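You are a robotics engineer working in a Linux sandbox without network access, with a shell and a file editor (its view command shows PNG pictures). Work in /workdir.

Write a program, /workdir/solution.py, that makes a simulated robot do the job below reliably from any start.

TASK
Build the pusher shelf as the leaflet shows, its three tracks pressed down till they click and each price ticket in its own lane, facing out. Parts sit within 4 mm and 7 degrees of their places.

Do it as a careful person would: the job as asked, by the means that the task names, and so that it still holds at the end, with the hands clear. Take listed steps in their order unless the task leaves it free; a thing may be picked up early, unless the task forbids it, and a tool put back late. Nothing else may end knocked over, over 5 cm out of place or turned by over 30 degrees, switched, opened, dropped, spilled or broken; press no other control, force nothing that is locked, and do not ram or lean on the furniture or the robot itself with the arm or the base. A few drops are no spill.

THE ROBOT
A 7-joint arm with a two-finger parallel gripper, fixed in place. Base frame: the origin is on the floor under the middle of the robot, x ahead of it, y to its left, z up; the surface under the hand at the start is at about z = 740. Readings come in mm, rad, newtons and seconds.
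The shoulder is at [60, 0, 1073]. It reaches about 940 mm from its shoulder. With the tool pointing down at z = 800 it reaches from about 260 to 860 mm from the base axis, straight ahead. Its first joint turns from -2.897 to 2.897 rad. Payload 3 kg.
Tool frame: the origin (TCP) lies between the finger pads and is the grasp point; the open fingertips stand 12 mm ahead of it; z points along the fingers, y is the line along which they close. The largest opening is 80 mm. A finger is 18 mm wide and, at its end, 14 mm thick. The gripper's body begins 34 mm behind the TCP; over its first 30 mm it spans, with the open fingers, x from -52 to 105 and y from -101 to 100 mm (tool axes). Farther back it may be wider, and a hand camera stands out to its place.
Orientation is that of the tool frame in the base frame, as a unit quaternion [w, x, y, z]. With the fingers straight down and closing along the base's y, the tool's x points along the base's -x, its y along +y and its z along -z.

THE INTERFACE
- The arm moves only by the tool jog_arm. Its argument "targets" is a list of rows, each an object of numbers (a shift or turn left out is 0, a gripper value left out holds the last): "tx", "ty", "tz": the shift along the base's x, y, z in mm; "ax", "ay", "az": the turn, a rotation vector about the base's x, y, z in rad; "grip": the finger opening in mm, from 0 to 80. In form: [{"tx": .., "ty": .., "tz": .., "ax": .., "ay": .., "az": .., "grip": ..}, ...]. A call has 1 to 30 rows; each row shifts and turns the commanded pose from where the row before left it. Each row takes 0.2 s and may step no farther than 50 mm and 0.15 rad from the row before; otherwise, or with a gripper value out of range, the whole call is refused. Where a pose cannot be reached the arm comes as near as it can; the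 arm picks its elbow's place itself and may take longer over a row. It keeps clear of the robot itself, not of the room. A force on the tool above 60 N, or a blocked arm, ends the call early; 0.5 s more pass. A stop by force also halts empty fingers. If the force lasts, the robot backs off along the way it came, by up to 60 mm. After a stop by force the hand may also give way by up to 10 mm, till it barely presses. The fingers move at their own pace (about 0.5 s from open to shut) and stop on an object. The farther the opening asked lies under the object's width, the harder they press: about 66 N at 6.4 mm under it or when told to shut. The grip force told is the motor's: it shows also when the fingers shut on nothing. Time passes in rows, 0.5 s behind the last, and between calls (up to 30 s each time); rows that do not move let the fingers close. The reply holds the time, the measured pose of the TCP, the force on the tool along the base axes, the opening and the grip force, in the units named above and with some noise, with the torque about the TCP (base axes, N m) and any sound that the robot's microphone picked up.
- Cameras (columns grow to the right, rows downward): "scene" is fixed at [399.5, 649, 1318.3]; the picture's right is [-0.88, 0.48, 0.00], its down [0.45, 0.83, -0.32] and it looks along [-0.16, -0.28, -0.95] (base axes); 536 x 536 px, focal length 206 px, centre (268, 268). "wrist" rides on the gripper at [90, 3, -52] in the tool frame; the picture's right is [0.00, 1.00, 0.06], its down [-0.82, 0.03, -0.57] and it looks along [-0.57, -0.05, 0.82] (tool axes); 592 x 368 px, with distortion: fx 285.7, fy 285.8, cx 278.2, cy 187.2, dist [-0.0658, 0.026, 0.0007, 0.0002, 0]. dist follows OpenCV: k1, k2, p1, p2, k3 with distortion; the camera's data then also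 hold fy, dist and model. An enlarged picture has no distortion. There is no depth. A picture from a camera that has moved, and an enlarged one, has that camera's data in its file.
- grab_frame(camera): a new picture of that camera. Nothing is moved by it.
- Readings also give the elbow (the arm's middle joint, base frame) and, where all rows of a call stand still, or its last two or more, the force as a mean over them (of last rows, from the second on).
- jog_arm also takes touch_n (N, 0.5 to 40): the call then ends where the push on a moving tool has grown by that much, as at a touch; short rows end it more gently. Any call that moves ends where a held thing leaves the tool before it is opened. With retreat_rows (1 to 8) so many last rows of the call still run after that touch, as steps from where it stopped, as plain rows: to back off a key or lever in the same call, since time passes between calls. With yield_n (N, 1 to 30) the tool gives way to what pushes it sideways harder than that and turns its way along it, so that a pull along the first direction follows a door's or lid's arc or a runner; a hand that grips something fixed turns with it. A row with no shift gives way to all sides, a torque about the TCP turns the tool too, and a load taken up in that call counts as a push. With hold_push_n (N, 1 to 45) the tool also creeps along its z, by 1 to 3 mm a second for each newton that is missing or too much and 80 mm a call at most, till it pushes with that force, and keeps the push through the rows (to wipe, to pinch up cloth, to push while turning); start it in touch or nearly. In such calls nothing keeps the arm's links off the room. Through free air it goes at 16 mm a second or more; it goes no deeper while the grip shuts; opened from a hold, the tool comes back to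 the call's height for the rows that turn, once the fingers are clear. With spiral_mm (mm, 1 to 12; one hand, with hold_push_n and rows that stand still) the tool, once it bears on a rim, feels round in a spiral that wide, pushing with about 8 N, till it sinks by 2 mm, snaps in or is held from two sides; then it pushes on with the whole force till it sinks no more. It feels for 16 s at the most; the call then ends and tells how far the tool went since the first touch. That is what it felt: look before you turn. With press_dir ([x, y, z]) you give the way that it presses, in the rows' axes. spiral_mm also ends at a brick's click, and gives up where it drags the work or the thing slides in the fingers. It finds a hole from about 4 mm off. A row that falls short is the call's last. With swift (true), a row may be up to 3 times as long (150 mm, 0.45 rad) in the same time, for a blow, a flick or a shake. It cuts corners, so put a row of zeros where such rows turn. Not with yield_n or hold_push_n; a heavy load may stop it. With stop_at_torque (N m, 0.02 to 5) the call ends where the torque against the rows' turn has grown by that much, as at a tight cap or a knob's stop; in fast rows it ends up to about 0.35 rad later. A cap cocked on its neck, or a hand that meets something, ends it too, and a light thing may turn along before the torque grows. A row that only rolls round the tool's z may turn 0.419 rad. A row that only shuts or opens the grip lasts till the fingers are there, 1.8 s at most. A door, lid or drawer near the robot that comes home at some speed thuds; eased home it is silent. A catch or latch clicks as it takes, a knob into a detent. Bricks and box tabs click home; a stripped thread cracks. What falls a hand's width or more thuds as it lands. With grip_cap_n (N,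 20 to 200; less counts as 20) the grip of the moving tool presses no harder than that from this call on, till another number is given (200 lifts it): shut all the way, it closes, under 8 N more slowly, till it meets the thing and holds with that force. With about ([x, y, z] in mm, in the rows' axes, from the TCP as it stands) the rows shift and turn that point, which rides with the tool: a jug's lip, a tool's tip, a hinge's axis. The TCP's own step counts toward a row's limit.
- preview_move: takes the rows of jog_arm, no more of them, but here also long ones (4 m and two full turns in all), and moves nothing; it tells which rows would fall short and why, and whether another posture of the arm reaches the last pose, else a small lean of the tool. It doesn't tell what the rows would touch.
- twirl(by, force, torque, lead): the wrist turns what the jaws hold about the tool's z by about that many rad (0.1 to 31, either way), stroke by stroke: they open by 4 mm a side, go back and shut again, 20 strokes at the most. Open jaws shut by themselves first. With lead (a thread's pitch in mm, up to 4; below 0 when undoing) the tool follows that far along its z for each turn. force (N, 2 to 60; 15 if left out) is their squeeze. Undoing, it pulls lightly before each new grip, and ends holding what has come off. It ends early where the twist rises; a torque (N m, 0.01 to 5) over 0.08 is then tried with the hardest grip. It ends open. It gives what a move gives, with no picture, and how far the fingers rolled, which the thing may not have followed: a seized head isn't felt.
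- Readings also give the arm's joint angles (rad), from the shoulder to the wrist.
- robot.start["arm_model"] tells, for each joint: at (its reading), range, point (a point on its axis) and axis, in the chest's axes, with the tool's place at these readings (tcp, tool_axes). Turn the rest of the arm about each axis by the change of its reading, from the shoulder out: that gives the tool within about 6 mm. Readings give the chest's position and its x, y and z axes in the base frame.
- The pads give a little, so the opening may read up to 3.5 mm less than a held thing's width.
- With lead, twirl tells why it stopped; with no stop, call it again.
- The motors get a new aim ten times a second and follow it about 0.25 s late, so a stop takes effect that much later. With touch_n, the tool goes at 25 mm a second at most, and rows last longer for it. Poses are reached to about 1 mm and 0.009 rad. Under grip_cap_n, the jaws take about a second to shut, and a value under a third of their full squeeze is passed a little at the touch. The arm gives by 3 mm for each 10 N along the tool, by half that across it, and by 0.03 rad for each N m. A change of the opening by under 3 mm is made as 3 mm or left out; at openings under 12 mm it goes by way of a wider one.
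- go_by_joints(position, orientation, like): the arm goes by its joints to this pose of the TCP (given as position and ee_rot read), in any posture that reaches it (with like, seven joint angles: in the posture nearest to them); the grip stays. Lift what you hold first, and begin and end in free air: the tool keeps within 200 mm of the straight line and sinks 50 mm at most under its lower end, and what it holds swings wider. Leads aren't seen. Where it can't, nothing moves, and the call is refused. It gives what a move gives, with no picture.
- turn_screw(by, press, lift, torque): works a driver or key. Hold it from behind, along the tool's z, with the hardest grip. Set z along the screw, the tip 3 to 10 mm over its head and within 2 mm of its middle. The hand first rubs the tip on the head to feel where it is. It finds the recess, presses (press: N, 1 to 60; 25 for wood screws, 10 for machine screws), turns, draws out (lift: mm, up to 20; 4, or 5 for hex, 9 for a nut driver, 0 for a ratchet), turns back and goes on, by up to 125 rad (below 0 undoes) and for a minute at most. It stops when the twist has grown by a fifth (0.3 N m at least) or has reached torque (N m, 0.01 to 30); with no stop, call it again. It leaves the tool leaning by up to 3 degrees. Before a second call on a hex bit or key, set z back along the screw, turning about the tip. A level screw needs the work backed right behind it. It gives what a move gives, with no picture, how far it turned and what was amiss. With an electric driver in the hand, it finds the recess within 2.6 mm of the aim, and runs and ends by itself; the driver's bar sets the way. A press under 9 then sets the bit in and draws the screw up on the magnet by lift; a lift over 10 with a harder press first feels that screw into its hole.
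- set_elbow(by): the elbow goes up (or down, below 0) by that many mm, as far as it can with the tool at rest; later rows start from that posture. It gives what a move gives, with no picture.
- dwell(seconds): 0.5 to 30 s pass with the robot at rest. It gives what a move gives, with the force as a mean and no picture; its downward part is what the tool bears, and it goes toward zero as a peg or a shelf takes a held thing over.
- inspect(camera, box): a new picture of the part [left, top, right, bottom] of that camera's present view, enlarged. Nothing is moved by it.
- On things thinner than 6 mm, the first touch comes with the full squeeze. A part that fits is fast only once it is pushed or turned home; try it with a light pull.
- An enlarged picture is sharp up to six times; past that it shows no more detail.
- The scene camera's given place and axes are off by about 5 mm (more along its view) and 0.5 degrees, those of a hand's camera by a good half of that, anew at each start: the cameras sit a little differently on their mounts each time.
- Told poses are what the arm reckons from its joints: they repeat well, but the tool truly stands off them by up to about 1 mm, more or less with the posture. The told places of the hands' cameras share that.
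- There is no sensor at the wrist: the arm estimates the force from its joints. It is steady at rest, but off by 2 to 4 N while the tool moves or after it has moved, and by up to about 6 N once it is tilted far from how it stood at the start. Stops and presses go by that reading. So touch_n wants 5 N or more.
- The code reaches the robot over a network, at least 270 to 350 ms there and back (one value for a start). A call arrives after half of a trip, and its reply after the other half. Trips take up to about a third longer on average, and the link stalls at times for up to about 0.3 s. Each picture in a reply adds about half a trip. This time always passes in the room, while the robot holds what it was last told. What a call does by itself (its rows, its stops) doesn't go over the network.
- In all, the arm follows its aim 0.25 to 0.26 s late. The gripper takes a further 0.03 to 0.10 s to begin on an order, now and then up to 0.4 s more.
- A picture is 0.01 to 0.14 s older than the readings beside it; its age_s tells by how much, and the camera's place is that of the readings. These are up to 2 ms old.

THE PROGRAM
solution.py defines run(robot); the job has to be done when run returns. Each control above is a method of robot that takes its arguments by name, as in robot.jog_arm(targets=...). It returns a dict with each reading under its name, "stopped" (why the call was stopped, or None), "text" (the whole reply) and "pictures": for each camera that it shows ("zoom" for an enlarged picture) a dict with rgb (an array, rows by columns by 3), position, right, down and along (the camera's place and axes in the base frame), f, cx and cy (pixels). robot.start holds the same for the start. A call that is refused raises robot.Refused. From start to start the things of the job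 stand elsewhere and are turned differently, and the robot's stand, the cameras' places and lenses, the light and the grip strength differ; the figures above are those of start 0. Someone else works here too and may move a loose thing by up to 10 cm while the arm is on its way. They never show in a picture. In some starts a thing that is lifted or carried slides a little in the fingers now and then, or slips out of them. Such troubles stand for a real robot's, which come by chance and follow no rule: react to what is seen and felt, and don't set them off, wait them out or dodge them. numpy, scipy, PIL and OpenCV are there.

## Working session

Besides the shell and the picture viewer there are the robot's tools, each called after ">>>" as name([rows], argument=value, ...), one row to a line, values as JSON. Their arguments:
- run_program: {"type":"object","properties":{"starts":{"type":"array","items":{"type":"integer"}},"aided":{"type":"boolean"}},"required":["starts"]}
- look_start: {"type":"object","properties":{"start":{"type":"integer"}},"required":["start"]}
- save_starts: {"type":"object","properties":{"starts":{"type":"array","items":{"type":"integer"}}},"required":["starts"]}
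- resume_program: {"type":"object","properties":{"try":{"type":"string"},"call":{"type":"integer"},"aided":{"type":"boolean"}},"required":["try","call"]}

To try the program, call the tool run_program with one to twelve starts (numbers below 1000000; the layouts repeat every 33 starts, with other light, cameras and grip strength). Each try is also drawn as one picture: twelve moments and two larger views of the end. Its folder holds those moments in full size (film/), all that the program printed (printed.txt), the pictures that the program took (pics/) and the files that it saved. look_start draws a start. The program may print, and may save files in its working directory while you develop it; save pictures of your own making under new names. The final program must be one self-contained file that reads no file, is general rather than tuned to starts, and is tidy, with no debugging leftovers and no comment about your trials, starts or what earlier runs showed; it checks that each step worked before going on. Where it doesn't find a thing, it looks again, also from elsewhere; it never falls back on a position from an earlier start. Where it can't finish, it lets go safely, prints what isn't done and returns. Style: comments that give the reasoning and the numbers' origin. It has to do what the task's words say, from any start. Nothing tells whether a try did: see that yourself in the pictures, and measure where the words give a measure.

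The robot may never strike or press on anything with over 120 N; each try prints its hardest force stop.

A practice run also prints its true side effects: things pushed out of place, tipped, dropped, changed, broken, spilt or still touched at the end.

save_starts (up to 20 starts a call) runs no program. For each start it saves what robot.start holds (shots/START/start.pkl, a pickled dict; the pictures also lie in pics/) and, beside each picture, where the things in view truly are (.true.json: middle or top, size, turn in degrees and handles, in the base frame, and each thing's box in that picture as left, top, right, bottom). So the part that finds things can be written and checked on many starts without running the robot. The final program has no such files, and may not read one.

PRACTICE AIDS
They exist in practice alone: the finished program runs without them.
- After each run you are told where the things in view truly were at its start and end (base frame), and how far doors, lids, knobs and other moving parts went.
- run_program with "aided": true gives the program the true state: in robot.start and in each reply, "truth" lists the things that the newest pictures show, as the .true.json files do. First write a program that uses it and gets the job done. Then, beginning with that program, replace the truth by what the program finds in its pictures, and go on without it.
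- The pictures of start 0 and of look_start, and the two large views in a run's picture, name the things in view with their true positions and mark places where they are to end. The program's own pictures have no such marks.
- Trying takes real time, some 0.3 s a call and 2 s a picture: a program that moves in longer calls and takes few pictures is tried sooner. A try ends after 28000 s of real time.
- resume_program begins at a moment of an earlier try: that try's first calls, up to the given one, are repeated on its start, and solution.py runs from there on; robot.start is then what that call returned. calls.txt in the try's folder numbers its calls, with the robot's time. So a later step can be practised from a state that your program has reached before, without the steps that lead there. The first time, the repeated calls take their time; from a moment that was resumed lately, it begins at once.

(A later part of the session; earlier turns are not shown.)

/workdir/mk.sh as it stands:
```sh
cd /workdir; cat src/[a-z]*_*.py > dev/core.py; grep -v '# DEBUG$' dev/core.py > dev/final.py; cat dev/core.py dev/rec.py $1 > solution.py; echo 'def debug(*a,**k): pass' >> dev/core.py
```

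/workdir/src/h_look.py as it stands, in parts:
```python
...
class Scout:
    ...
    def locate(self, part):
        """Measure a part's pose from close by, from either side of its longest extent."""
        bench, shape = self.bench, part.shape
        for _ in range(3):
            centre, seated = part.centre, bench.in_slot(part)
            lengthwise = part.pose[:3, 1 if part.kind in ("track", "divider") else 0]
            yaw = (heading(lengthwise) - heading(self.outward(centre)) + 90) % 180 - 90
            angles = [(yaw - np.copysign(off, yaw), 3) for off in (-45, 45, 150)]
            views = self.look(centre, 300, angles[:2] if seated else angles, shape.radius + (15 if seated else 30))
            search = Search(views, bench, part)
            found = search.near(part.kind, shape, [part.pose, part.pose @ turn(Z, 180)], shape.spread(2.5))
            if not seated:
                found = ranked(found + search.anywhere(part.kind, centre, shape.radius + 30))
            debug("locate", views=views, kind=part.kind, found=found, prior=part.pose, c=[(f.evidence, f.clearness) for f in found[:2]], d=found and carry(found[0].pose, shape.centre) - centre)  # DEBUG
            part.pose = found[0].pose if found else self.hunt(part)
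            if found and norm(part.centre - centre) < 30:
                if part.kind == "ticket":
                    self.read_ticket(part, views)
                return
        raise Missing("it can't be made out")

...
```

```bash
cd /workdir && cat src/i_build.py src/g_move.py
```

```text
# ----------------------------------------------------------------------------
# The job
# ----------------------------------------------------------------------------

class Builder:
    TURNS = 9       # for each part of a step: a fallen divider may take four legs, and may fall again

    def __init__(self, robot):
        self.arm = Arm(robot)
        # Until the pan is measured, all that is known is about how high the table is.
        self.bench = Bench(shift(600, 0, 740 + PAN_HEIGHT), 1.0)
        self.mover = Mover(self.arm, self.bench)
        self.planner = self.mover.planner
        self.scout = Scout(self.mover)
        self.scene = View(robot.start["pictures"]["scene"], np.eye(4))
        self.lanes = []     # the tickets' colours, from left to right

    def distance_out(self, part):
        return norm(part.centre - self.bench.pan[:3, 3])

    def open_places(self, part):
        """The places that the part may take. They are filled from the far side, so that none is reached over."""
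        taken = [other.place for other in self.bench.of_kind(part.kind)]
        numbers = [self.lanes.index(part.colour)] if part.kind == "ticket" else range(len(PLACES[part.kind]))
        store = np.mean([T[:3, 3] for T in self.bench.slots(part.kind) or [part.pose]], 0)
        return sorted((number for number in numbers if number not in taken),
                      key=lambda number: -norm(self.bench.place(part.kind, number)[:3, 3] - store))

    def goals(self, part):
        """(number, pose) for each way in which the part would sit right."""
        yaws = (0, 180) if part.kind in ("paddle", "stop") else (0,)
        return [(number, self.bench.place(part.kind, number) @ turn(Z, yaw)) for number in self.open_places(part) for yaw in yaws]

    def urgency(self, part):
        """The order within a step; the least goes first."""
        if part.kind == "track":
            # Those that lie about go first, from the top down, while the rails are free to turn them on.
            return self.distance_out(part) if self.bench.in_slot(part) else -part.centre[2]
        if part.kind == "ticket":
            return self.lanes.index(part.colour) * np.sign(carry(inv(self.bench.pan), part.centre)[0])
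        return self.distance_out(part)

    def check_place(self, part):
        """Look at a part, and note its place if it sits in one."""
        self.scout.locate(part)
        for number, T in self.goals(part):
            distance, degrees = apart(T @ pose(part.shape.centre), part.pose @ pose(part.shape.centre))
            # The task allows 4 mm and 7 degrees; the rest is for the error of measuring. A click settles it.
            if (distance < 3.2 and degrees < 5.5) or (part.clicked and distance < 8):
                debug("placed", d=tw(T, part.pose))  # DEBUG
                part.place, part.pose = number, T
        return part.place is not None

    def click(self, track):
        """Press a track down with the shut fingers, harder and harder, until it is heard to click."""
        arm, before = self.arm, self.arm.snaps
        for y in (0, -50, 40, 0):
            if not track.clicked:
                tools = [self.bench.on(track.pose, 0, y, BAR_TOP) @ shift(z=12) @ turn(Z, yaw) @ DOWN for yaw in (90, 0, 180, -90)]
                tool = min(tools, key=lambda T: self.planner.strain(track, track.pose, T, 0))
                arm.grip(0)
                self.mover.travel(shift(z=20) @ tool)
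                for force in (15, 28, 40):
                    if arm.snaps == before:
                        # The arm gives by 3 mm for each 10 N.
                        arm.glide(shift(z=-20) @ tool, 1.5, touch_n=force)
                if arm.snaps == before:
                    arm.push_down(45)
                track.clicked = arm.snaps > before
                debug("click", ok=track.clicked, z=arm.tool[2, 3] - tool[2, 3])  # DEBUG
                arm.glide(shift(z=45) @ tool, 10)

    def advance(self, part):
        """Bring a part one leg nearer to its place."""
        bench = self.bench
        if bench.in_slot(part) and not part.tried and self.distance_out(part) > bench.scale * 160:
            bench.homes[part.kind].append(part.pose)
        places = self.open_places(part)
        leg = self.planner.next_leg(part, [Station(T, 4 * places.index(number), True) for number, T in self.goals(part)])
        debug("plan", part=str(part), way=leg and self.planner.way, T=part.pose)  # DEBUG
        if not leg:
            raise Trouble("the hand has no way to bring it to its place")
        part.tried.append(leg)
        before = self.arm.snaps
        try:
            self.mover.move(part, leg)
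        except Dropped as trouble:
            print(f"{part}: {trouble}")
            part.pose = self.scout.hunt(part)
        part.clicked = part.kind == "track" and self.arm.snaps > before
        self.scout.check_pan()

    def fit_all(self, kind):
        """One step of the leaflet. A part that gives trouble waits till the others have made room."""
        setbacks, turns = collections.Counter(), self.TURNS * len(PLACES[kind])
        while turns > 0 and (loose := [part for part in self.bench.of_kind(kind) if part.place is None]):
            part = min(loose, key=lambda part: (setbacks[part], self.urgency(part)))
            try:
                while not self.check_place(part) and turns > 0:
                    turns -= 1
                    self.advance(part)
                if kind == "track" and part.place is not None:
                    self.click(part)
            except Trouble as trouble:
                print(f"{part}: {trouble}")
                debug("TROUBLE", what=str(trouble))  # DEBUG
                setbacks[part] += 1
                turns -= 1
                if isinstance(trouble, Missing):
                    turns -= 3
                    self.scout.take_stock()

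    def undone(self, kind):
        """What is left of a step, in words."""
        fitted = [part for part in self.bench.of_kind(kind) if part.place is not None]
        left = [f"{len(PLACES[kind]) - len(fitted)} {kind}(s) not fitted"] * (len(fitted) < len(PLACES[kind]))
        return left + [f"track {part.place + 1} not heard to click" for part in fitted if kind == "track" and not part.clicked]

    def build(self):
        scout = self.scout
        scout.find_pan(self.scene)
        scout.find_leaflet()
        self.lanes = scout.read_leaflet()
        print("The leaflet has the tickets, from the left:", ", ".join(self.lanes))
        scout.take_stock()
        for kind in PLACES:
            self.fit_all(kind)
            if sum(part.place is not None for part in self.bench.of_kind(kind)) < len(PLACES[kind]):
                raise Trouble(f"the later steps have to wait for the {kind}s")


def run(robot):
    builder = Builder(robot)
    debug("builder", builder=builder)  # DEBUG
    try:
        builder.build()
    except (Trouble, robot.Refused) as trouble:
        print("Stopped:", trouble)
    arm = builder.arm
    arm.glide(shift(z=max(builder.bench.table + 220 - arm.tool[2, 3], 0)) @ arm.tool)
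    left = [line for kind in PLACES for line in builder.undone(kind)]
    print("Not done: " + "; ".join(left) if left else "The shelf is built.")


# ----------------------------------------------------------------------------
# Moving the hand and the parts
# ----------------------------------------------------------------------------

class Dropped(Trouble):
    """The part has left the fingers."""


class Mover:
    MARGIN = 12.0   # kept from everything by a carried part and by the hand

    def __init__(self, arm, bench):
        self.arm, self.bench = arm, bench
        self.planner = Planner(arm, bench)
        self.load = None        # the part in the fingers,
        self.held = None        # its pose in the tool frame,
        self.taken = None       # and the opening, that pose, and that pose as the camera saw it, when it was taken

    def room(self, tool, enough):
        bodies = [(self.arm.hand, tool), (fingers(round(self.arm.opening)), tool)]
        if self.load:
            bodies.append((self.load.shape, tool @ self.held))
        for body in reversed(bodies):
            enough = self.bench.room(body, self.load, enough)
        return enough

    def in_free_air(self, joints):
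        return self.room(self.arm.kinematics.forward(joints)[0], 26) > 25 and self.planner.arm_room(joints, self.load) > 15

    def travel(self, T):
        """Rise as high as the way needs, swing over by the joints, and come straight down to a pose."""
        arm, kinematics = self.arm, self.arm.kinematics
        posture = kinematics.solve(T)
        for height in self.bench.table + np.arange(160, 401, 40):
            start, end = (shift(z=max(height - P[2, 3], 0)) @ P for P in (arm.tool, T))
            if start[2, 3] > arm.tool[2, 3] + 3:
                arm.glide(start)
            joints = kinematics.solve(end, posture)
            if joints is not None and all(map(self.in_free_air, np.linspace(arm.joints, joints, 14)[1:])):
                arm.swing(end, joints)
                if end[2, 3] > T[2, 3]:
                    arm.glide(T, 15)
                if apart(arm.tool, T)[0] > 8:
                    raise Trouble("the arm fell short")
                return
        raise Trouble("the arm has no free way")

    def way_out(self, part, tool, opening):
        """The pose from which the open jaws come down on a part: above it, unless the part itself is in that way."""
        up = unit(Z - tool[2, 1] * tool[:3, 1])
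        free = all(gap((shape, pose(far * up) @ tool), part.body, 1) > 0
                   for far in (12, 24, 36, 48) for shape in (fingers(round(opening) + 4), self.arm.hand))
        return pose(48 * (up if free else -tool[:3, 2])) @ tool

    def widest(self, part, tool, opening):
        """The opening with as much more play as the part's neighbours leave room for."""
        for wider in np.minimum(opening + np.array([14, 7]), 80):
            if self.bench.room((fingers(round(wider)), shift(z=4) @ tool), part, 4) > 3:
                return wider
        return opening

    def take(self, part, leg):
        arm, grasp = self.arm, leg.grasp
        opening = self.widest(part, leg.tool, leg.opening)
        above = self.way_out(part, leg.tool, opening)
        arm.grip(opening)
        self.travel(above)
        # A thin part that lies flat offers so little that the fingertips go on till they touch down beside it.
        if arm.glide(pose(8 * unit(above[:3, 3] - leg.tool[:3, 3])) @ leg.tool, 5, touch_n=12):
            arm.glide(shift(z=-3.5 if grasp.depth < 9 else 0) @ leg.tool, 2, touch_n=9)
        short = arm.tool[2, 3] - leg.tool[2, 3]
        arrived = short < min(0.4 * grasp.depth + 0.5, 4) and apart(arm.tool, leg.tool)[0] < 6
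        if arrived:
            arm.grip(0)
        debug("take", short=short, off=tw(leg.tool, arm.tool), w=grasp.width, opening=arm.opening)  # DEBUG
        # The pads give by up to 3.5 mm; a part that leans may jam across its corners.
        if not arrived or not max(grasp.width - 5, 1) < arm.opening < (grasp.width + leg.opening) / 2 + 2:
            arm.grip(opening)
            arm.glide(above, 10)
            raise Trouble("the fingers missed it" if arrived else "something is in the fingers' way")
        slip = inv(arm.tool) @ leg.tool
        # The jaws centre the part, and square it up unless they hold only two narrow sides.
        x, _, z, *spin = twist_between(np.eye(4), slip)
        slip = from_twist(np.r_[x, 0, z, spin * (Y if grasp.width < 40 else np.ones(3))])
        self.load, self.held = part, slip @ inv(grasp.pose)
        view = self.picture_of_load()
        self.taken = arm.opening, self.held, self.fit_load(view, self.held, 1.5, 1.5).pose
        debug("A", view=view, T=arm.tool @ self.taken[2], q=self.fit_load(view, self.held, 1.5, 1.5).quality, d=tw(self.held, self.taken[2]))  # DEBUG
        # Out of a slot slowly, lest the part binds and takes its holder along.
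        self.go([shift(z=18) @ arm.tool], 4)

    def picture_of_load(self):
        corners = carry(self.arm.tool @ self.held, self.load.shape.corners)
        return self.arm.picture(np.vstack([corners + offset for offset in box(10, 10, 10)]))

    def fit_load(self, view, held, mm, degrees):
        """The part's pose in the tool frame. It can only have slid and turned between the pads."""
        tool = self.arm.tool
        others = self.bench.bodies(self.load)
        seen = fit(self.load.shape, tool @ held, [view], (mm, 0.5, mm, 0.4, degrees, 0.4), others, tool @ shift(z=PAD))
        return Fit(inv(tool) @ seen.pose, seen.quality)

    def check_slide(self):
        """Compare the part's picture with the one from when it was taken, so that the camera's errors cancel."""
        _, held, seen = self.taken
        view = self.picture_of_load()
        still = self.fit_load(view, seen, 0.4, 0.4)
        slid = max((self.fit_load(view, seen, *spread) for spread in ((2, 3), (4, 8))), key=lambda result: result.quality)
        self.held = (slid if slid.quality > still.quality + 0.1 else Fit(seen)).pose @ inv(seen) @ held
        debug("B", view=view, T=self.arm.tool @ slid.pose, T0=self.arm.tool @ seen, q0=still.quality, q=slid.quality, d=tw(seen, slid.pose))  # DEBUG

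    def check_grip(self):
        self.load.pose = self.arm.tool @ self.held
        if self.arm.opening < 0.5 * self.taken[0] or "left the tool" in self.arm.stopped:
            self.load = None
            raise Dropped("it slipped out of the fingers")

    def go(self, poses, step, **options):
        free = self.arm.follow(poses, step, **options)
        self.check_grip()
        return free

    def detour(self, T):
        """Poses by which a part comes to T. On the pan that is from the side and in front of what is fitted
        already, so that it needn't go over tall parts, nor over lanes that the hand can't reach into."""
        bench = self.bench
        (start, _, _), (x, y, _) = carry(inv(bench.pan), [self.load.centre, T[:3, 3]]) / bench.scale
        aisle = {"divider": -45, "stop": -122, "ticket": TICKET_RAIL}.get(self.load.kind)
        if aisle is None or max(abs(x), abs(y)) > PAN_HALF_WIDTH or T[2, 2] < 0.9 or abs(start - x) < 40:
            return [T]
        return [pose(bench.scale * bench.pan[:3, :3] @ (via - x, aisle - y, 0)) @ T for via in (np.clip(start, -205, 205), x)] + [T]

    def haul(self, T):
        """Carry the part to above the pose T, low all the way: what slips from there falls gently and stays near."""
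        arm, kinematics, shape = self.arm, self.arm.kinematics, self.load.shape
        centre = carry(self.held, shape.centre)
        stops = [P @ inv(self.held) for P in self.detour(T)]
        last = kinematics.solve(stops[-1])
        postures = [kinematics.solve(shift(z=30) @ P, last) for P in stops[:-1]] + [last]
        way, joints = [arm.tool], arm.joints
        for stop, posture in zip(stops, postures):
            if posture is not None:
                ends = carry(way[-1], centre), carry(stop, centre)
                # The tool turns as it does when all joints turn evenly, which is the way round that they allow.
                count = int((norm(ends[1] - ends[0]) + 150 * norm((posture - joints)[4:])) / 20) + 2
                for point, between in list(zip(np.linspace(*ends, count), np.linspace(joints, posture, count)))[1:-1]:
                    way.append(pose(point, kinematics.forward(between)[0][:3, :3]) @ pose(-centre))
                way.append(stop)
                joints = posture
        heights = [arm.tool[2, 3]]
        for P in way:
            heights.append(heights[-1] - 20)
            while (lack := self.MARGIN - self.room(shift(z=heights[-1] - P[2, 3]) @ P, self.MARGIN)) > 0:
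                heights[-1] += max(lack, 4)
        # Be up a step early and stay a step late, bridge short dips, and climb no steeper than 45 degrees.
        heights = grey_closing(maximum_filter1d(heights[1:], 3), 5)
        climb = 20 * np.arange(len(way))
        heights = np.maximum.accumulate((heights - climb)[::-1])[::-1] + climb
        way = [shift(z=height - P[2, 3]) @ P for P, height in zip(way, heights)]
        debug("haul", n=len(way), top=max(heights) - self.bench.table)  # DEBUG
        self.go(way, 35)
        if max(apart(arm.tool, way[-1])) > 4:
            debug("short", d=tw(way[-1], arm.tool), q=arm.joints, want=last, why=arm.stopped)  # DEBUG
            # The elbow has taken a place from which the tool doesn't get there.
            self.travel(way[-1])
            self.check_grip()

    def lower(self, station):
        """Set the part down from above its station. Tells whether it got there."""
        arm, tab = self.arm, self.bench.scale * TAB
        aim = station.pose @ inv(self.held)
        # The force reading wanders by some N and chamfers rub: under 12 and 18 N there are false stops.
        self.go([shift(z=max(arm.tool[2, 3] - aim[2, 3], tab + 5)) @ aim, shift(z=tab + 5) @ aim], 5, touch_n=12)
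        for spiral in (5, 10, None):
            if arm.tool[2, 3] - aim[2, 3] > tab + 8:
                return False
            self.go([shift(z=tab + 4) @ aim], 5, touch_n=12)
            self.go([shift(z=-3) @ aim], 1.5, touch_n=18 if station.slotted else 9)
            debug("lower", d=tw(station.pose, self.load.pose))  # DEBUG
            if station.slotted and spiral and arm.tool[2, 3] - aim[2, 3] > 4:
                arm.push_down(15, spiral_mm=spiral)
                self.check_grip()
                debug("spiral", d=tw(station.pose, self.load.pose), why=arm.stopped[16:60])  # DEBUG
            if arm.tool[2, 3] - aim[2, 3] < 6.5 or not station.slotted:
                return True
        return False

    def let_go(self):
        arm, part = self.arm, self.load
        opening = self.widest(part, arm.tool, min(max(arm.opening + 8, 14), 80))
        arm.grip(opening)
        self.load = None
        arm.glide(self.way_out(part, arm.tool, opening), 8)

    def set_down_here(self):
        """Lower what is held until it touches something, and leave it there."""
        if self.load:
            self.arm.glide(shift(z=self.bench.table - self.arm.tool[2, 3]) @ self.arm.tool, 4, touch_n=10)
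            self.load.pose = self.arm.tool @ self.held
            self.let_go()

    def move(self, part, leg):
        """Take a part to the leg's station, or else back to where it was."""
        origin = Station(leg.tool @ inv(leg.grasp.pose), 0, self.bench.in_slot(part))
        try:
            self.take(part, leg)
            for station in (leg.station, origin):
                self.haul(station.pose)
                self.check_slide()
                if self.lower(station):
                    self.let_go()
                    return
                self.go([shift(z=15) @ self.arm.tool], 5)
        finally:
            self.set_down_here()
```

```bash
cd /workdir && python - <<'E'
p='src/h_look.py'
s=open(p).read()
s=s.replace("angles = [(yaw - np.copysign(off, yaw), 3) for off in (-45, 45, 150)]","angles = [(yaw - off * np.copysign(1, yaw), 3) for off in (-45, 45, 150)]")
open(p,'w').write(s)
E
sh mk.sh; cat src/f_plan.py src/e_arm.py
```

```text
# ----------------------------------------------------------------------------
# What is known to be on the table
# ----------------------------------------------------------------------------

class Part:
    def __init__(self, kind, shape, T, colour=""):
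        self.kind, self.shape, self.pose = kind, shape, T
        self.colour = colour    # of a ticket
        self.place = None       # the number of its place on the pan, once it has been seen to sit there
        self.clicked = False
        self.tried = []         # the legs of its way so far

    @property
    def body(self):
        return self.shape, self.pose

    @property
    def centre(self):
        return carry(self.pose, self.shape.centre)

    def __str__(self):
        return f"{self.colour} {self.kind}".strip()


class Bench:
    def __init__(self, pan, scale):
        self.set_kit(pan, scale)
        self.parts = []
        self.fixtures = {"leaflet": [], "rack": [], "holder": []}
        self.homes = {kind: [] for kind in PLACES}     # how parts sat in the slots that they came in

    def set_kit(self, pan, scale):
        self.pan, self.scale = pan, scale
        self.table = pan[2, 3] - scale * PAN_HEIGHT
        self.pan_shape = pan_shape(scale)
        self.shapes = {kind: Shape(solids, scale) for kind, solids in SOLIDS.items()}

    def of_kind(self, kind):
        return [part for part in self.parts if part.kind == kind]

    def on(self, T, x, y, z):
        """A frame within the pan or a fixture, given in the kit's measures."""
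        return T @ pose(self.scale * np.array([x, y, z]))

    def place(self, kind, number):
        return self.on(self.pan, *PLACES[kind][number])

    def slots(self, kind):
        fixture, places = SLOTS[kind]
        return [self.on(T, x, 0, SEAT) for _, T in self.fixtures[fixture] for x in places]

    def in_slot(self, part):
        """Whether a part stands in a slot, be it one that it came in or one that it is meant for."""
        slots = self.slots(part.kind) + [self.place(part.kind, number) for number in range(len(PLACES[part.kind]))]
        return angle(part.pose[:3, 2], Z) < 8 and min(apart(part.pose, T)[0] for T in slots) < 6

    def move_pan(self, T):
        for part in self.parts:
            if part.place is not None:
                part.pose = T @ inv(self.pan) @ part.pose
        self.pan = T

    def bodies(self, but=None):
        return [(self.pan_shape, self.pan), *itertools.chain(*self.fixtures.values()),
                *(part.body for part in self.parts if part is not but)]

    def room(self, body, but=None, enough=30.0):
        """How far a body is from the table and from all that stands on it."""
        enough = min(enough, carry(body[1], body[0].corners)[:, 2].min() - self.table)
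        for other in self.bodies(but):
            if enough > -4:
                enough = gap(body, other, enough)
        return enough


# ----------------------------------------------------------------------------
# Grasps, and planning how a part gets to its place
# ----------------------------------------------------------------------------

PAD = 3.0       # the middle of the pads lies so far ahead of the TCP


class Grasp:
    """A tool pose in a part's frame, the width held there, how far the pads reach over the part, and its cost."""

    def __init__(self, T, width, depth, cost=0.0):
        self.pose, self.width, self.depth, self.cost = T, width, depth, cost

    @property
    def opening(self):
        """4 mm of play each side; under 12 mm the jaws would go by way of a wider opening."""
        return min(max(self.width + 8, 14), 80)


@functools.lru_cache(None)
def grasps_for(kind, scale):
    """All ways to hold a part.

    The tool may lean about the line along which it closes without tilting the
    part. That extends its reach, and turns a part that lies on its side upright:
    it leans 45 degrees one way to take it, and 45 the other way to set it down.
    """
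    grasps = []

    def add(on_face, pointing, closing, width, depth, cost, leans=(12, 24, 36, 45, 54)):
        """Come in through a face of the part, till the pads' foremost corner is `depth` past it."""
        for lean, side in itertools.product([0, *leans, *np.negative(leans)], (1, -1)):
            corner = 9 * (abs(np.cos(np.radians(lean))) + abs(np.sin(np.radians(lean))))
            pad = scale * np.array(on_face, float) + (depth - corner) * pointing
            y, z = side * closing, turn(closing, lean)[:3, :3] @ pointing
            grasps.append(Grasp(pose(pad - PAD * z, np.column_stack([np.cross(y, z), y, z])), scale * width, depth, cost))

    top = SOLIDS[kind][0][:, 2].max()
    if kind == "track":
        for y in (0, 20, -20, 40, -40, -60, -85):
            # Between the rails the fingertips can reach below the bar, over a rail they can't.
            add((0, y, top), -Z, X, 28, scale * top + 4, abs(y) / 50)
            add((0, y, top), -Z, X, 28, scale * top - 2, abs(y) / 50 + 1)
        add((0, SOCKET_Y, SOCKET_TOP), -Z, X, 28, 19, 1.5)
        # Only the socket and the pegs can be held along the track, as it takes to roll it over.
        for x in (0, 6, -6):
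            add((x, SOCKET_Y, SOCKET_TOP), -Z, Y, 19.2, scale * (SOCKET_TOP - BAR_TOP) - 1.5, 2 + abs(x) / 20,
                (10, 20, 30, 38, 45, 52, 60, 75, 90))
        for side in (1, -1):
            add((0, 75 * side, -TAB), Z, Y, 24, scale * TAB - 1.5, 2)
            add((0, 30 * side, 0), Z, X, 28, scale * top, 1)
            for y in (0, 42, -45):
                add((14 * side, y, top / 2), -side * X, Z, top, 19, abs(y) / 50)
                add((14 * side, y, top / 2), -side * X, Z, top, 13, abs(y) / 50 + 1)
            add((14 * side, -75, (top - TAB) / 2), -side * X, Z, top + TAB, 21, 2)
            add((14 * side, 73, (SOCKET_TOP - TAB) / 2), -side * X, Z, SOCKET_TOP + TAB, 21, 2)
    elif kind == "divider":
        # Its top falls by 0.21 to the rear, so its weight acts 10 mm ahead of its middle.
        for y in (-10, -35, 15, -60, 40, -85, 85):
            add((0, y, min(top, top - 0.21 * (y + 60))), -Z, X, 4, 21, abs(y + 10) / 30)
        add((0, 30, 0), Z, X, 4, 19, 2)
        # Lying flat it can only be taken from edge to edge, where it is low enough for the jaws.
        for y, side, depth in itertools.product((15, 45), (1, -1), (4 * scale - 1, 11)):
            height = top - 0.21 * (y + 55)
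            add((2 * side, y, height / 2), -side * X, unit(Z + 0.1 * Y), height, depth, 3 - depth / 8)
        # Where the hand has no room across it, a tab serves to lift it clear.
        for y, side in itertools.product((75, -75), (1, -1)):
            add((2 * side, y, -11.5), -side * X, Y, 24, 4 * scale - 1, 5, (12,))
    else:
        width, thickness, _ = np.ptp(SOLIDS[kind][0], axis=0)
        # Held by its narrow sides, under the rounded corners, a plate faces the hand's camera.
        add((0, 0, top), -Z, X, width, {"paddle": 28, "stop": 25, "ticket": 20}[kind], 0)
        add((0, 0, top), -Z, Y, thickness, 16, 3)
        add((0, 0, 0), Z, X, width, 18, 2)
        for side in (1, -1):
            # Over a flat top the hand can lean by 31 degrees to its camera's side, and by 49 to the other.
            for depth, z in itertools.product(scale * thickness + np.array([-1, 8]), (0.2 * top, 0.5 * top, 0.72 * top)):
                add((0, side * thickness / 2, z), -side * Y, X, width, depth, 2.5 - depth / 8 + abs(z / top - 0.6), (12, 23, 29, 41, 45, 48, 55))
            for x in (0, 12, -12):
                add((x, side * thickness / 2, (top - TAB) / 2), -side * Y, Z, top + TAB, scale * thickness - 1, 3, (12, 24))
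            add((side * width / 2, 0, top / 2), -side * X, Y, thickness, 18, 3)
            add((side * width / 2, 0, (top - TAB) / 2), -side * X, Z, top + TAB, 32, 3)
    return [grasp for grasp in grasps if grasp.width < 76]


# A pose in which a part can be put down: its cost, and whether it goes into a slot there.
Station = collections.namedtuple("Station", "pose cost slotted")
# One move of a part: the grasp, the tool's pose and opening to take it, and where it goes.
Leg = collections.namedtuple("Leg", "grasp tool opening station")


def laid(shape, T, point):
    """The pose with T's axes that has the shape's centre over the point, and its lowest corner level with it."""
    x, y, _ = carry(T, shape.centre)
    return pose(point - np.array([x, y, carry(T, shape.corners)[:, 2].min()])) @ T


def levelled(tool, share):
    """The tool pose with that share of the tilt of its closing line taken out, and the angle of that."""
    degrees = share * (90 - angle(tool[:3, 1], Z))
    return turn(np.cross(Z, tool[:3, 1]), degrees, carry(tool, PAD * Z)) @ tool, abs(degrees)


class Planner:
    LEG_COST = 6.0      # as much as leaning the tool by 52 degrees at both ends
    MOST_TILT = 68.0    # beyond this the wrist is too near the table

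    def __init__(self, arm, bench):
        self.arm, self.bench = arm, bench

    def arm_room(self, joints, but=None):
        """How far the wrist and forearm, taken as balls of 55 mm, are from everything."""
        tool, points, axes = self.arm.kinematics.forward(joints)
        elbow, wrist = points[3], points[5]
        balls = np.array([carry(tool, -207 * Z), wrist + 60 * axes[5], wrist - 60 * axes[5], *np.linspace(wrist, elbow, 6)])
        rooms = [shape.distance(carry(inv(T), balls)).min() for shape, T in self.bench.bodies(but)]
        return min(*rooms, balls[:, 2].min() - self.bench.table) - 55

    def strain(self, part, T, tool, opening):
        """What it costs to have the hand round the part at pose T; infinite where it can't be.

        Nothing on the table overhangs, so where the hand has room it can also
        come straight down and go straight up.
        """
        kinematics = self.arm.kinematics
        finger_room = self.bench.room((fingers(round(opening)), tool), part, 5)
        if finger_room < 0.3 or gap((self.arm.hand, tool), (part.shape, T), 3) < 2:
            return np.inf
        hand_room = self.bench.room((self.arm.hand, tool), part, 12)
        joints = kinematics.solve(tool) if hand_room > 2.5 else None
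        if joints is None or self.arm_room(joints, part) < 8 or kinematics.solve(shift(z=70) @ tool, joints) is None:
            return np.inf
        slack = min((joints - kinematics.low).min(), (kinematics.high - joints).min())
        return (5 - finger_room) / 4 + (12 - hand_room) / 4 + 8 * max(0, 0.25 - slack)

    def stands(self):
        """Poses of a divider on its tall end, leaning on a fitted part.

        Only there are its faces and its edges both upright, so only there can
        the grasp change from the one to the other.
        """
        bench, lean = self.bench, 8     # steep enough not to slide, slanted enough not to topple
        props = [(bench.on(part.pose, aside, 0, BAR_TOP - SOCKET_TOP) @ turn(Z, yaw), 5, 72)
                 for part in bench.of_kind("paddle") if part.place is not None for yaw in (0, 180) for aside in (0, 7, -7)]
        props += [(bench.on(part.pose, 0, -75, 0) @ turn(Z, yaw), 2, 80)
                  for part in bench.of_kind("divider") if part.place is not None for yaw in (90, -90)]
        for (T, half, height), facing in itertools.product(props, (90, -90)):
            foot = bench.on(T, 0, -half - 3 - height * np.tan(np.radians(lean)), 0.3)
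            if abs(carry(inv(bench.pan), foot[:3, 3])[0]) < bench.scale * DIVIDER_LINES[-1]:
                yield bench.on(foot @ turn(X, -lean) @ turn(Z, facing) @ turn(X, 90), 0, 105, -33)

    def rests(self, part):
        """Stations at which a part can be put down, to take it anew."""
        bench, shape, kind = self.bench, part.shape, part.kind
        lies = {"track": [turn(Y, 90), turn(Y, -90), turn(Y, 0), turn(X, 4) @ turn(Y, 180)],
                "divider": [turn(Y, 90), turn(Y, -90)]}.get(kind, [turn(X, 90), turn(X, -90)])
        rack, supports = bench.fixtures["rack"][0][1], []
        if kind in ("track", "divider"):
            # They bridge both rails; pegs stand on the flats between the slots.
            supports += [bench.on(rack, x, 0, SEAT) for x in (182, 238)]
            supports += [bench.on(bench.pan, x, MIDWAY, 0) for x in (-107, -61, -23, 23, 61, 107) if kind == "track"]
            yaws = (0, 180, 25, -25, 155, -155)
        else:
            # Plates lie on a single rail or bar, where the fingers reach past them.
            supports += [bench.on(rack, x, y, SEAT) for x in (50, 150, 250) for y in (-75, 75)]
            supports += [bench.on(track.pose, 0, -40, BAR_TOP) for track in bench.of_kind("track") if kind == "paddle"]
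            yaws = range(0, 360, 30)
        stations = [Station(laid(shape, T @ turn(Z, yaw) @ lie, T[:3, 3]), 1, False)
                    for T in supports for yaw in yaws for lie in lies if yaw % 180 == 0 or abs(lie[2, 2]) < 0.5]
        stations += [Station(T @ turn(Z, yaw), 0.5, True) for T in bench.homes[kind] for yaw in (0, 180)]
        if kind == "divider":
            stations += [Station(T, 3, False) for T in self.stands()]
        return stations

    def is_free(self, part, station):
        """Whether the part has room there; on a flat top it needs some to spare."""
        if station.slotted:
            return self.bench.room((part.shape.bare, shift(z=3) @ station.pose), part, 1) > -1
        on_end = part.kind == "divider" and station.pose[2, 1] > 0.5
        return self.bench.room((part.shape, shift(z=7) @ station.pose), part, 6) > (0.5 if on_end else 5)

    def next_leg(self, part, goals):
        """The first leg of the part's cheapest way to one of the goals, or None.

        A table holds what it costs to have the hand at each station with each
        grasp. It starts from hopeful guesses, and only the entries on the way
        that looks cheapest are worked out, until that way stands.
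        """
        grasps = grasps_for(part.kind, self.bench.scale)
        # The first rows are the part where it is. If it leans, the jaws may also come
        # in more level and wider open, and right it as they shut.
        shares = (0, 0.5, 1)
        stations = [Station(part.pose, 0, False)] * len(shares) + goals + self.rests(part)
        first_goal, first_rest = len(shares), len(shares) + len(goals)
        tools = np.array([station.pose for station in stations])[:, None] @ [grasp.pose for grasp in grasps]
        askew = np.zeros(tools.shape[:2])
        for (row, share), column in itertools.product(enumerate(shares), range(len(grasps))):
            tools[row, column], askew[row, column] = levelled(tools[row, column], share)
        openings = [grasp.opening for grasp in grasps] + 30 * np.tan(np.radians(np.minimum(askew, 80)))
        tilts = np.degrees(np.arccos(np.clip(-tools[..., 2, 2], -1, 1)))
        lowest = (tools[..., 2, :3] @ self.arm.hand.corners.T).min(-1) + tools[..., 2, 3]
        costs = (tilts / 30) ** 2 + 3 * (askew > 1) + askew / 8
        costs[(tilts > self.MOST_TILT) | (askew > 52) | (openings > 80) | (lowest < self.bench.table + 2)] = np.inf
        grasp_costs = self.LEG_COST + np.array([grasp.cost for grasp in grasps])
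        station_costs = np.array([station.cost for station in stations], float)
        # What has been tried before and led here is less likely to work than it seemed.
        for leg in part.tried:
            costs[:first_goal] += 3 * (norm(tools[:first_goal, :, :3, 3] - leg.tool[:3, 3]) < 6) * (
                abs(tools[:first_goal, :, :3, 1] @ leg.tool[:3, 1]) > 0.9) * (tools[:first_goal, :, :3, 2] @ leg.tool[:3, 2] > 0.99)
            station_costs[first_rest:] += [2 * (max(apart(leg.station.pose, rest.pose)) < 10) for rest in stations[first_rest:]]
        checked = np.zeros(costs.shape, bool)
        while True:
            way = cheapest_way(costs, grasp_costs, station_costs, first_goal, first_rest)
            if not way:
                return None
            unchecked = [entry for entry in way if not checked[entry]]
            if not unchecked:
                self.way = [(r, stations[r], grasps[c], tools[r, c], costs[r, c]) for r, c in way]  # DEBUG
                return Leg(grasps[way[0][1]], tools[way[0]], openings[way[0]], stations[way[1][0]])
            for row, column in sorted(unchecked):
                if row >= first_goal and not checked[row].any() and not self.is_free(part, stations[row]):
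                    costs[row] = np.inf
                    break
                checked[row, column] = True
                costs[row, column] += self.strain(part, stations[row].pose, tools[row, column], openings[row, column])
                if costs[row, column] == np.inf:
                    break


def cheapest_way(costs, grasp_costs, station_costs, first_goal, first_rest):
    """The (station, grasp) entries at which a part is taken and put down in turn, in four legs at most."""
    to_go = np.full(len(costs), np.inf)
    to_go[first_goal:first_rest] = station_costs[first_goal:first_rest]
    steps = []
    for _ in range(4):
        putting = costs + to_go[:, None]
        taking = costs + putting.min(0) + grasp_costs
        to_go[first_rest:] = taking[first_rest:].min(1) + station_costs[first_rest:]
        steps.append((taking, putting))
    row, way = taking[:first_goal].min(1).argmin(), []
    while taking[row].min() < np.inf and not first_goal <= row < first_rest:
        taking, putting = steps.pop()
        column = taking[row].argmin()
        way += [(row, column), (putting[:, column].argmin(), column)]
        row = way[-1][0]
    return way
# ----------------------------------------------------------------------------
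# The arm
# ----------------------------------------------------------------------------

DOWN = pose(axes=np.diag([-1.0, 1.0, -1.0]))    # fingers down, camera towards the robot


class Trouble(Exception):
    """A step didn't go as planned."""


class Kinematics:
    """Tells beforehand which poses the arm reaches, and in which posture."""

    def __init__(self, start):
        model = start["arm_model"]
        chest = pose(start["chest position"], np.transpose(start["chest axes"]))
        self.zero = np.array(model["at"])
        self.points = carry(chest, model["point"])
        self.axes = unit(np.array(model["axis"]) @ chest[:3, :3].T)
        self.tool = tool_pose(start)
        self.skew = np.array([np.cross(np.eye(3), axis) for axis in self.axes])
        self.low, self.high = np.transpose(model["range"]) + [[0.1], [-0.1]]
        # The elbow is straight at 0.47 rad; 0.8 keeps 10 mm of reach in hand.
        self.low[3] = 0.8

    def forward(self, joints):
        """The tool's pose, and each joint's point and axis."""
        a = (joints - self.zero)[:, None, None]
        turns = np.eye(3) + np.sin(a) * self.skew + (1 - np.cos(a)) * self.skew @ self.skew
        R, t, points, axes = np.eye(3), np.zeros(3), [], []
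        for point, axis, step in zip(self.points, self.axes, turns):
            points.append(R @ point + t)
            axes.append(R @ axis)
            R = R @ step
            t = points[-1] - R @ point
        return pose(t, R) @ self.tool, np.array(points), np.array(axes)

    def solve(self, T, seed=None):
        """Joint angles for a tool pose with the elbow up, or None."""
        if seed is None:
            bearing = np.radians(heading(T[:3, 3] - 200 * T[:3, 2] - self.points[0]))
            middle = (self.low[6] + self.high[6]) / 2
            roll = bearing - np.radians(heading(np.cross(T[:3, 1], Z) - T[:3, 0]))
            roll = (roll - middle + np.pi) % (2 * np.pi) - np.pi
            joints = self.solve(T, [bearing, 0.3, 0, 1.9, 0, 1.0, middle + roll])
            if joints is not None or abs(roll) < 2.4:
                return joints
            # Near the gap in the last joint's range, its other end may do.
            seed = [bearing, 0.3, 0, 1.9, 0, 1.0, middle - roll]
        joints = np.clip(seed, self.low, self.high)
        weights = np.repeat([1 / 300, 1], 3)
        last = np.inf
        for count in range(40):
            tool, points, axes = self.forward(joints)
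            error = weights * twist_between(tool, T)
            if norm(error) < 0.001:
                return joints
            if count > 6 and norm(error) > 0.97 * last:
                return None
            last = norm(error)
            jacobian = (weights * np.c_[np.cross(axes, tool[:3, 3] - points), axes]).T
            # The shoulder's twist is used sparingly, a joint at its limit not at all.
            ease = np.array([1, 1, 0.2, 1, 1, 1, 1])
            for _ in range(2):
                step = ease * (jacobian.T @ np.linalg.solve(jacobian * ease @ jacobian.T + 0.001 * np.eye(6), error))
                ease[((joints <= self.low) & (step < 0)) | ((joints >= self.high) & (step > 0))] = 0
            joints = np.clip(joints + step / max(1, 2 * abs(step).max()), self.low, self.high)
        return None


def tool_pose(reply):
    return pose(reply["position"], Rotation.from_quat(np.roll(reply["ee_rot"], -1)).as_matrix())


@functools.lru_cache(None)
def fingers(opening):
    """The two fingers in the tool frame: a pad 18 mm square, and a shank that steps outward."""
    inner = opening / 2
    solids = [box(9, (inner, inner + 14), (-6, 12)),
              np.vstack([box(9, (inner + 8, inner + 14), (-6, -5.9)), box(10.5, (inner + 11, inner + 26), (-34, -22))])]
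    return Shape(solids + [s * (1, -1, 1) for s in solids])


def hand_shape(lens):
    """The hand behind the fingers: body, the black box on its back, wrist, camera and its stalk."""
    camera = carry(lens, box(15, 15, (-30, -3)))
    return Shape([np.vstack([box(20, 101, (-40, -34)), box(32, 104, (-130, -92))]),
                  box((-53, -28), 17, (-82, -45)), box(45, (-90, 45), (-160, -108)), camera,
                  np.vstack([box((28, 32), 6, (-100, -88)), camera.mean(0) + box(2, 6, 6)])])


class Arm:
    """The robot's controls, and its latest readings."""

    def __init__(self, robot):
        self.robot = robot
        self.snaps = 0
        self.note(robot.start)
        self.kinematics = Kinematics(robot.start)
        self.shoulder = self.kinematics.points[0]
        self.camera = robot.start["pictures"]["wrist"]
        self.mount = np.eye(4)
        self.lens = inv(self.tool) @ View(self.camera, self.mount).pose
        self.hand = hand_shape(self.lens)

    def note(self, reply):
        self.stopped = reply.get("stopped") or ""
        self.tool = tool_pose(reply)
        self.joints = np.array(reply["joint angles"])
        self.opening = reply["gripper_width"]
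        self.snaps += any(sound in str(reply.get("heard")) for sound in ("snap", "click"))

    def swing(self, T, joints, halvings=2):
        """Go by the joints; a way that is refused as too wide is taken in halves."""
        quaternion = np.roll(Rotation.from_matrix(T[:3, :3]).as_quat(), 1)
        try:
            self.note(self.robot.go_by_joints(position=T[:3, 3].tolist(), orientation=quaternion.tolist(), like=joints.tolist()))
        except self.robot.Refused:
            if not halvings:
                raise Trouble("the arm found no way") from None
            midway = (self.joints + joints) / 2
            self.swing(self.kinematics.forward(midway)[0], midway, halvings - 1)
            self.swing(T, joints, halvings - 1)

    def follow(self, poses, step=30.0, **options):
        """Go straight from pose to pose, by at most `step` mm a row. Tells whether nothing stopped the tool."""
        rows = []
        for A, B in zip([self.tool, *poses], poses):
            twist = twist_between(A, B)
            count = int(max(norm(twist[:3]) / step, norm(twist[3:]) / min(0.13, step / 100))) + 1
            rows += [dict(zip(("tx", "ty", "tz", "ax", "ay", "az"), (twist / count).tolist()))] * count
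        for done in range(0, len(rows), 30):
            self.note(self.robot.jog_arm(targets=rows[done:done + 30], **options))
            if self.stopped:
                return False
        return True

    def glide(self, T, step=30.0, **options):
        return self.follow([T], step, **options)

    def push_down(self, force, **options):
        self.note(self.robot.jog_arm(targets=[{}] * 6, hold_push_n=force, press_dir=[0, 0, -1], **options))

    def grip(self, opening):
        self.note(self.robot.jog_arm(targets=[{"grip": float(np.clip(opening, 0, 80))}]))

    def picture(self, points=None):
        """A new picture from the hand, free of distortion, and enlarged on the points if there are any."""
        size = np.array(self.camera["rgb"].shape[1::-1])
        middle, half = size / 2, size / 2
        if points is not None:
            local = carry(inv(self.tool @ self.lens), points)
            pixels = (self.camera["cx"], self.camera["cy"]) + self.camera["f"] * local[:, :2] / np.maximum(local[:, 2:], 1)
            pixels = np.clip(pixels, 0, size)
            half = half * np.clip(((np.ptp(pixels, axis=0) + 16) / size).max(), 1 / 6, 1)
            middle = np.clip((pixels.min(0) + pixels.max(0)) / 2, half, size - half)
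        reply = self.robot.inspect(camera="wrist", box=np.r_[middle - half, middle + half].round().astype(int).tolist())
        return View(reply["pictures"]["zoom"], self.mount, [(fingers(round(self.opening)), self.tool)])

    def viewpoint(self, target, distance, yaw, tilt):
        """The tool pose from which the camera sees the target clear of the fingers."""
        T = turn(Z, yaw) @ turn(Y, tilt) @ DOWN
        # The fingertips lie 52 degrees off the tool's z as the camera sees them.
        sight = turn(Y, -28)[:3, 2]
        return pose(target - carry(T, self.lens[:3, 3] + distance * sight)) @ T
```

>>> run_program(starts=[3,7])

```text
start 3: the program ran to its end; ended at 1237 s after 562 calls; force stops 0; side effects: none; picture: runs/012_start3/film.png
truly, at the start (base frame, mm): lane divider middle [532.0, 370.0, 803.0], turned 103.0 degrees; lane divider middle [524.0, 404.0, 803.0], turned 103.0 degrees; lane divider middle [516.0, 439.0, 803.0], turned 103.0 degrees; lane divider middle [508.0, 474.0, 803.0], turned 103.0 degrees; pusher paddle middle [575.0, -263.0, 793.0], turned -65.0 degrees; pusher paddle middle [536.0, -182.0, 793.0], turned 120.0 degrees; pusher paddle middle [498.0, -100.0, 793.0], turned -61.0 degrees; lane stop middle [637.0, -35.0, 788.0], turned 95.0 degrees; lane stop middle [644.0, -125.0, 788.0], turned 92.0 degrees; lane stop middle [651.0, -215.0, 788.0], turned 95.0 degrees; chuck price ticket middle [794.0, -100.0, 780.0], turned -83.0 degrees; round price ticket middle [805.0, -189.0, 780.0], turned -83.0 degrees; lean price ticket middle [784.0, -10.0, 780.0], turned -83.0 degrees; pusher track middle [430.0, 492.0, 774.0], turned 109.0 degrees; pusher track middle [485.0, 579.0, 774.0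], turned 103.0 degrees; pusher track middle [476.0, 699.0, 767.0], turned 102.0 degrees
truly, at the end (base frame, mm): lane divider middle [638.0, 58.0, 807.0], turned -81.0 degrees; lane divider middle [624.0, 143.0, 807.0], turned -81.0 degrees; lane divider middle [610.0, 228.0, 807.0], turned -80.0 degrees; lane divider middle [596.0, 312.0, 807.0], turned -81.0 degrees; pusher paddle middle [701.0, 112.0, 821.0], turned -81.0 degrees; pusher paddle middle [687.0, 197.0, 821.0], turned -81.0 degrees; pusher paddle middle [673.0, 282.0, 821.0], turned -81.0 degrees; lane stop middle [483.0, 251.0, 791.0], turned 99.0 degrees; lane stop middle [497.0, 166.0, 791.0], turned -81.0 degrees; lane stop middle [511.0, 82.0, 791.0], turned -81.0 degrees; chuck price ticket middle [455.0, 246.0, 783.0], turned -81.0 degrees; round price ticket middle [469.0, 161.0, 783.0], turned -80.0 degrees; lean price ticket middle [483.0, 76.0, 783.0], turned -80.0 degrees; pusher track middle [630.0, 101.0, 778.0], turned -81.0 degrees; pusher track middle [602.0, 270.0, 778.0], turned -81.0 degrees; pusher track middle [616.0, 185.0, 778.0], turned -81.0 degrees
The leaflet has the tickets, from the left: red, blue, green
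The shelf is built.
real 854 cpu 75

start 7: the program ran to its end; ended at 410 s after 111 calls; force stops 0; side effects: none; picture: runs/012_start7/film.png
truly, at the start (base frame, mm): lane divider middle [188.0, 560.0, 788.0], turned 125.0 degrees; lane divider middle [169.0, 588.0, 788.0], turned 125.0 degrees; lane divider middle [149.0, 616.0, 788.0], turned 125.0 degrees; lane divider middle [129.0, 644.0, 788.0], turned 125.0 degrees; pusher paddle middle [584.0, 348.0, 779.0], turned 120.0 degrees; pusher paddle middle [628.0, 273.0, 779.0], turned 120.0 degrees; pusher paddle middle [672.0, 198.0, 779.0], turned 120.0 degrees; lane stop middle [486.0, 228.0, 774.0], turned 125.0 degrees; lane stop middle [536.0, 158.0, 774.0], turned 125.0 degrees; lane stop middle [586.0, 87.0, 774.0], turned 125.0 degrees; chuck price ticket middle [442.0, 122.0, 766.0], turned 128.0 degrees; round price ticket middle [389.0, 191.0, 766.0], turned 128.0 degrees; lean price ticket middle [496.0, 54.0, 766.0], turned -50.0 degrees; pusher track middle [-90.0, 769.0, 748.0], turned -36.0 degrees; pusher track middle [139.0, 732.0, 760.0], turned 99.0 degrees; pusher track middle [39.0, 774.0, 760.0], turned 125.0 degrees
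truly, at the end (base frame, mm): lane divider middle [188.0, 560.0, 788.0], turned 125.0 degrees; lane divider middle [169.0, 588.0, 788.0], turned 125.0 degrees; lane divider middle [149.0, 616.0, 788.0], turned 125.0 degrees; lane divider middle [129.0, 644.0, 788.0], turned 125.0 degrees; pusher paddle middle [584.0, 348.0, 779.0], turned 120.0 degrees; pusher paddle middle [628.0, 273.0, 779.0], turned 120.0 degrees; pusher paddle middle [672.0, 198.0, 779.0], turned 120.0 degrees; lane stop middle [486.0, 228.0, 774.0], turned 125.0 degrees; lane stop middle [536.0, 158.0, 774.0], turned 125.0 degrees; lane stop middle [586.0, 87.0, 774.0], turned 125.0 degrees; chuck price ticket middle [442.0, 122.0, 766.0], turned 128.0 degrees; round price ticket middle [389.0, 191.0, 766.0], turned 128.0 degrees; lean price ticket middle [496.0, 54.0, 766.0], turned -50.0 degrees; pusher track middle [-90.0, 769.0, 748.0], turned -36.0 degrees; pusher track middle [139.0, 732.0, 760.0], turned 99.0 degrees; pusher track middle [39.0, 774.0, 760.0], turned 125.0 degrees
The leaflet has the tickets, from the left: red, blue, green
Stopped: the camera can't get there
Not done: 3 track(s) not fitted; 3 paddle(s) not fitted; 4 divider(s) not fitted; 3 stop(s) not fitted; 3 ticket(s) not fitted
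real 388 cpu 214
```

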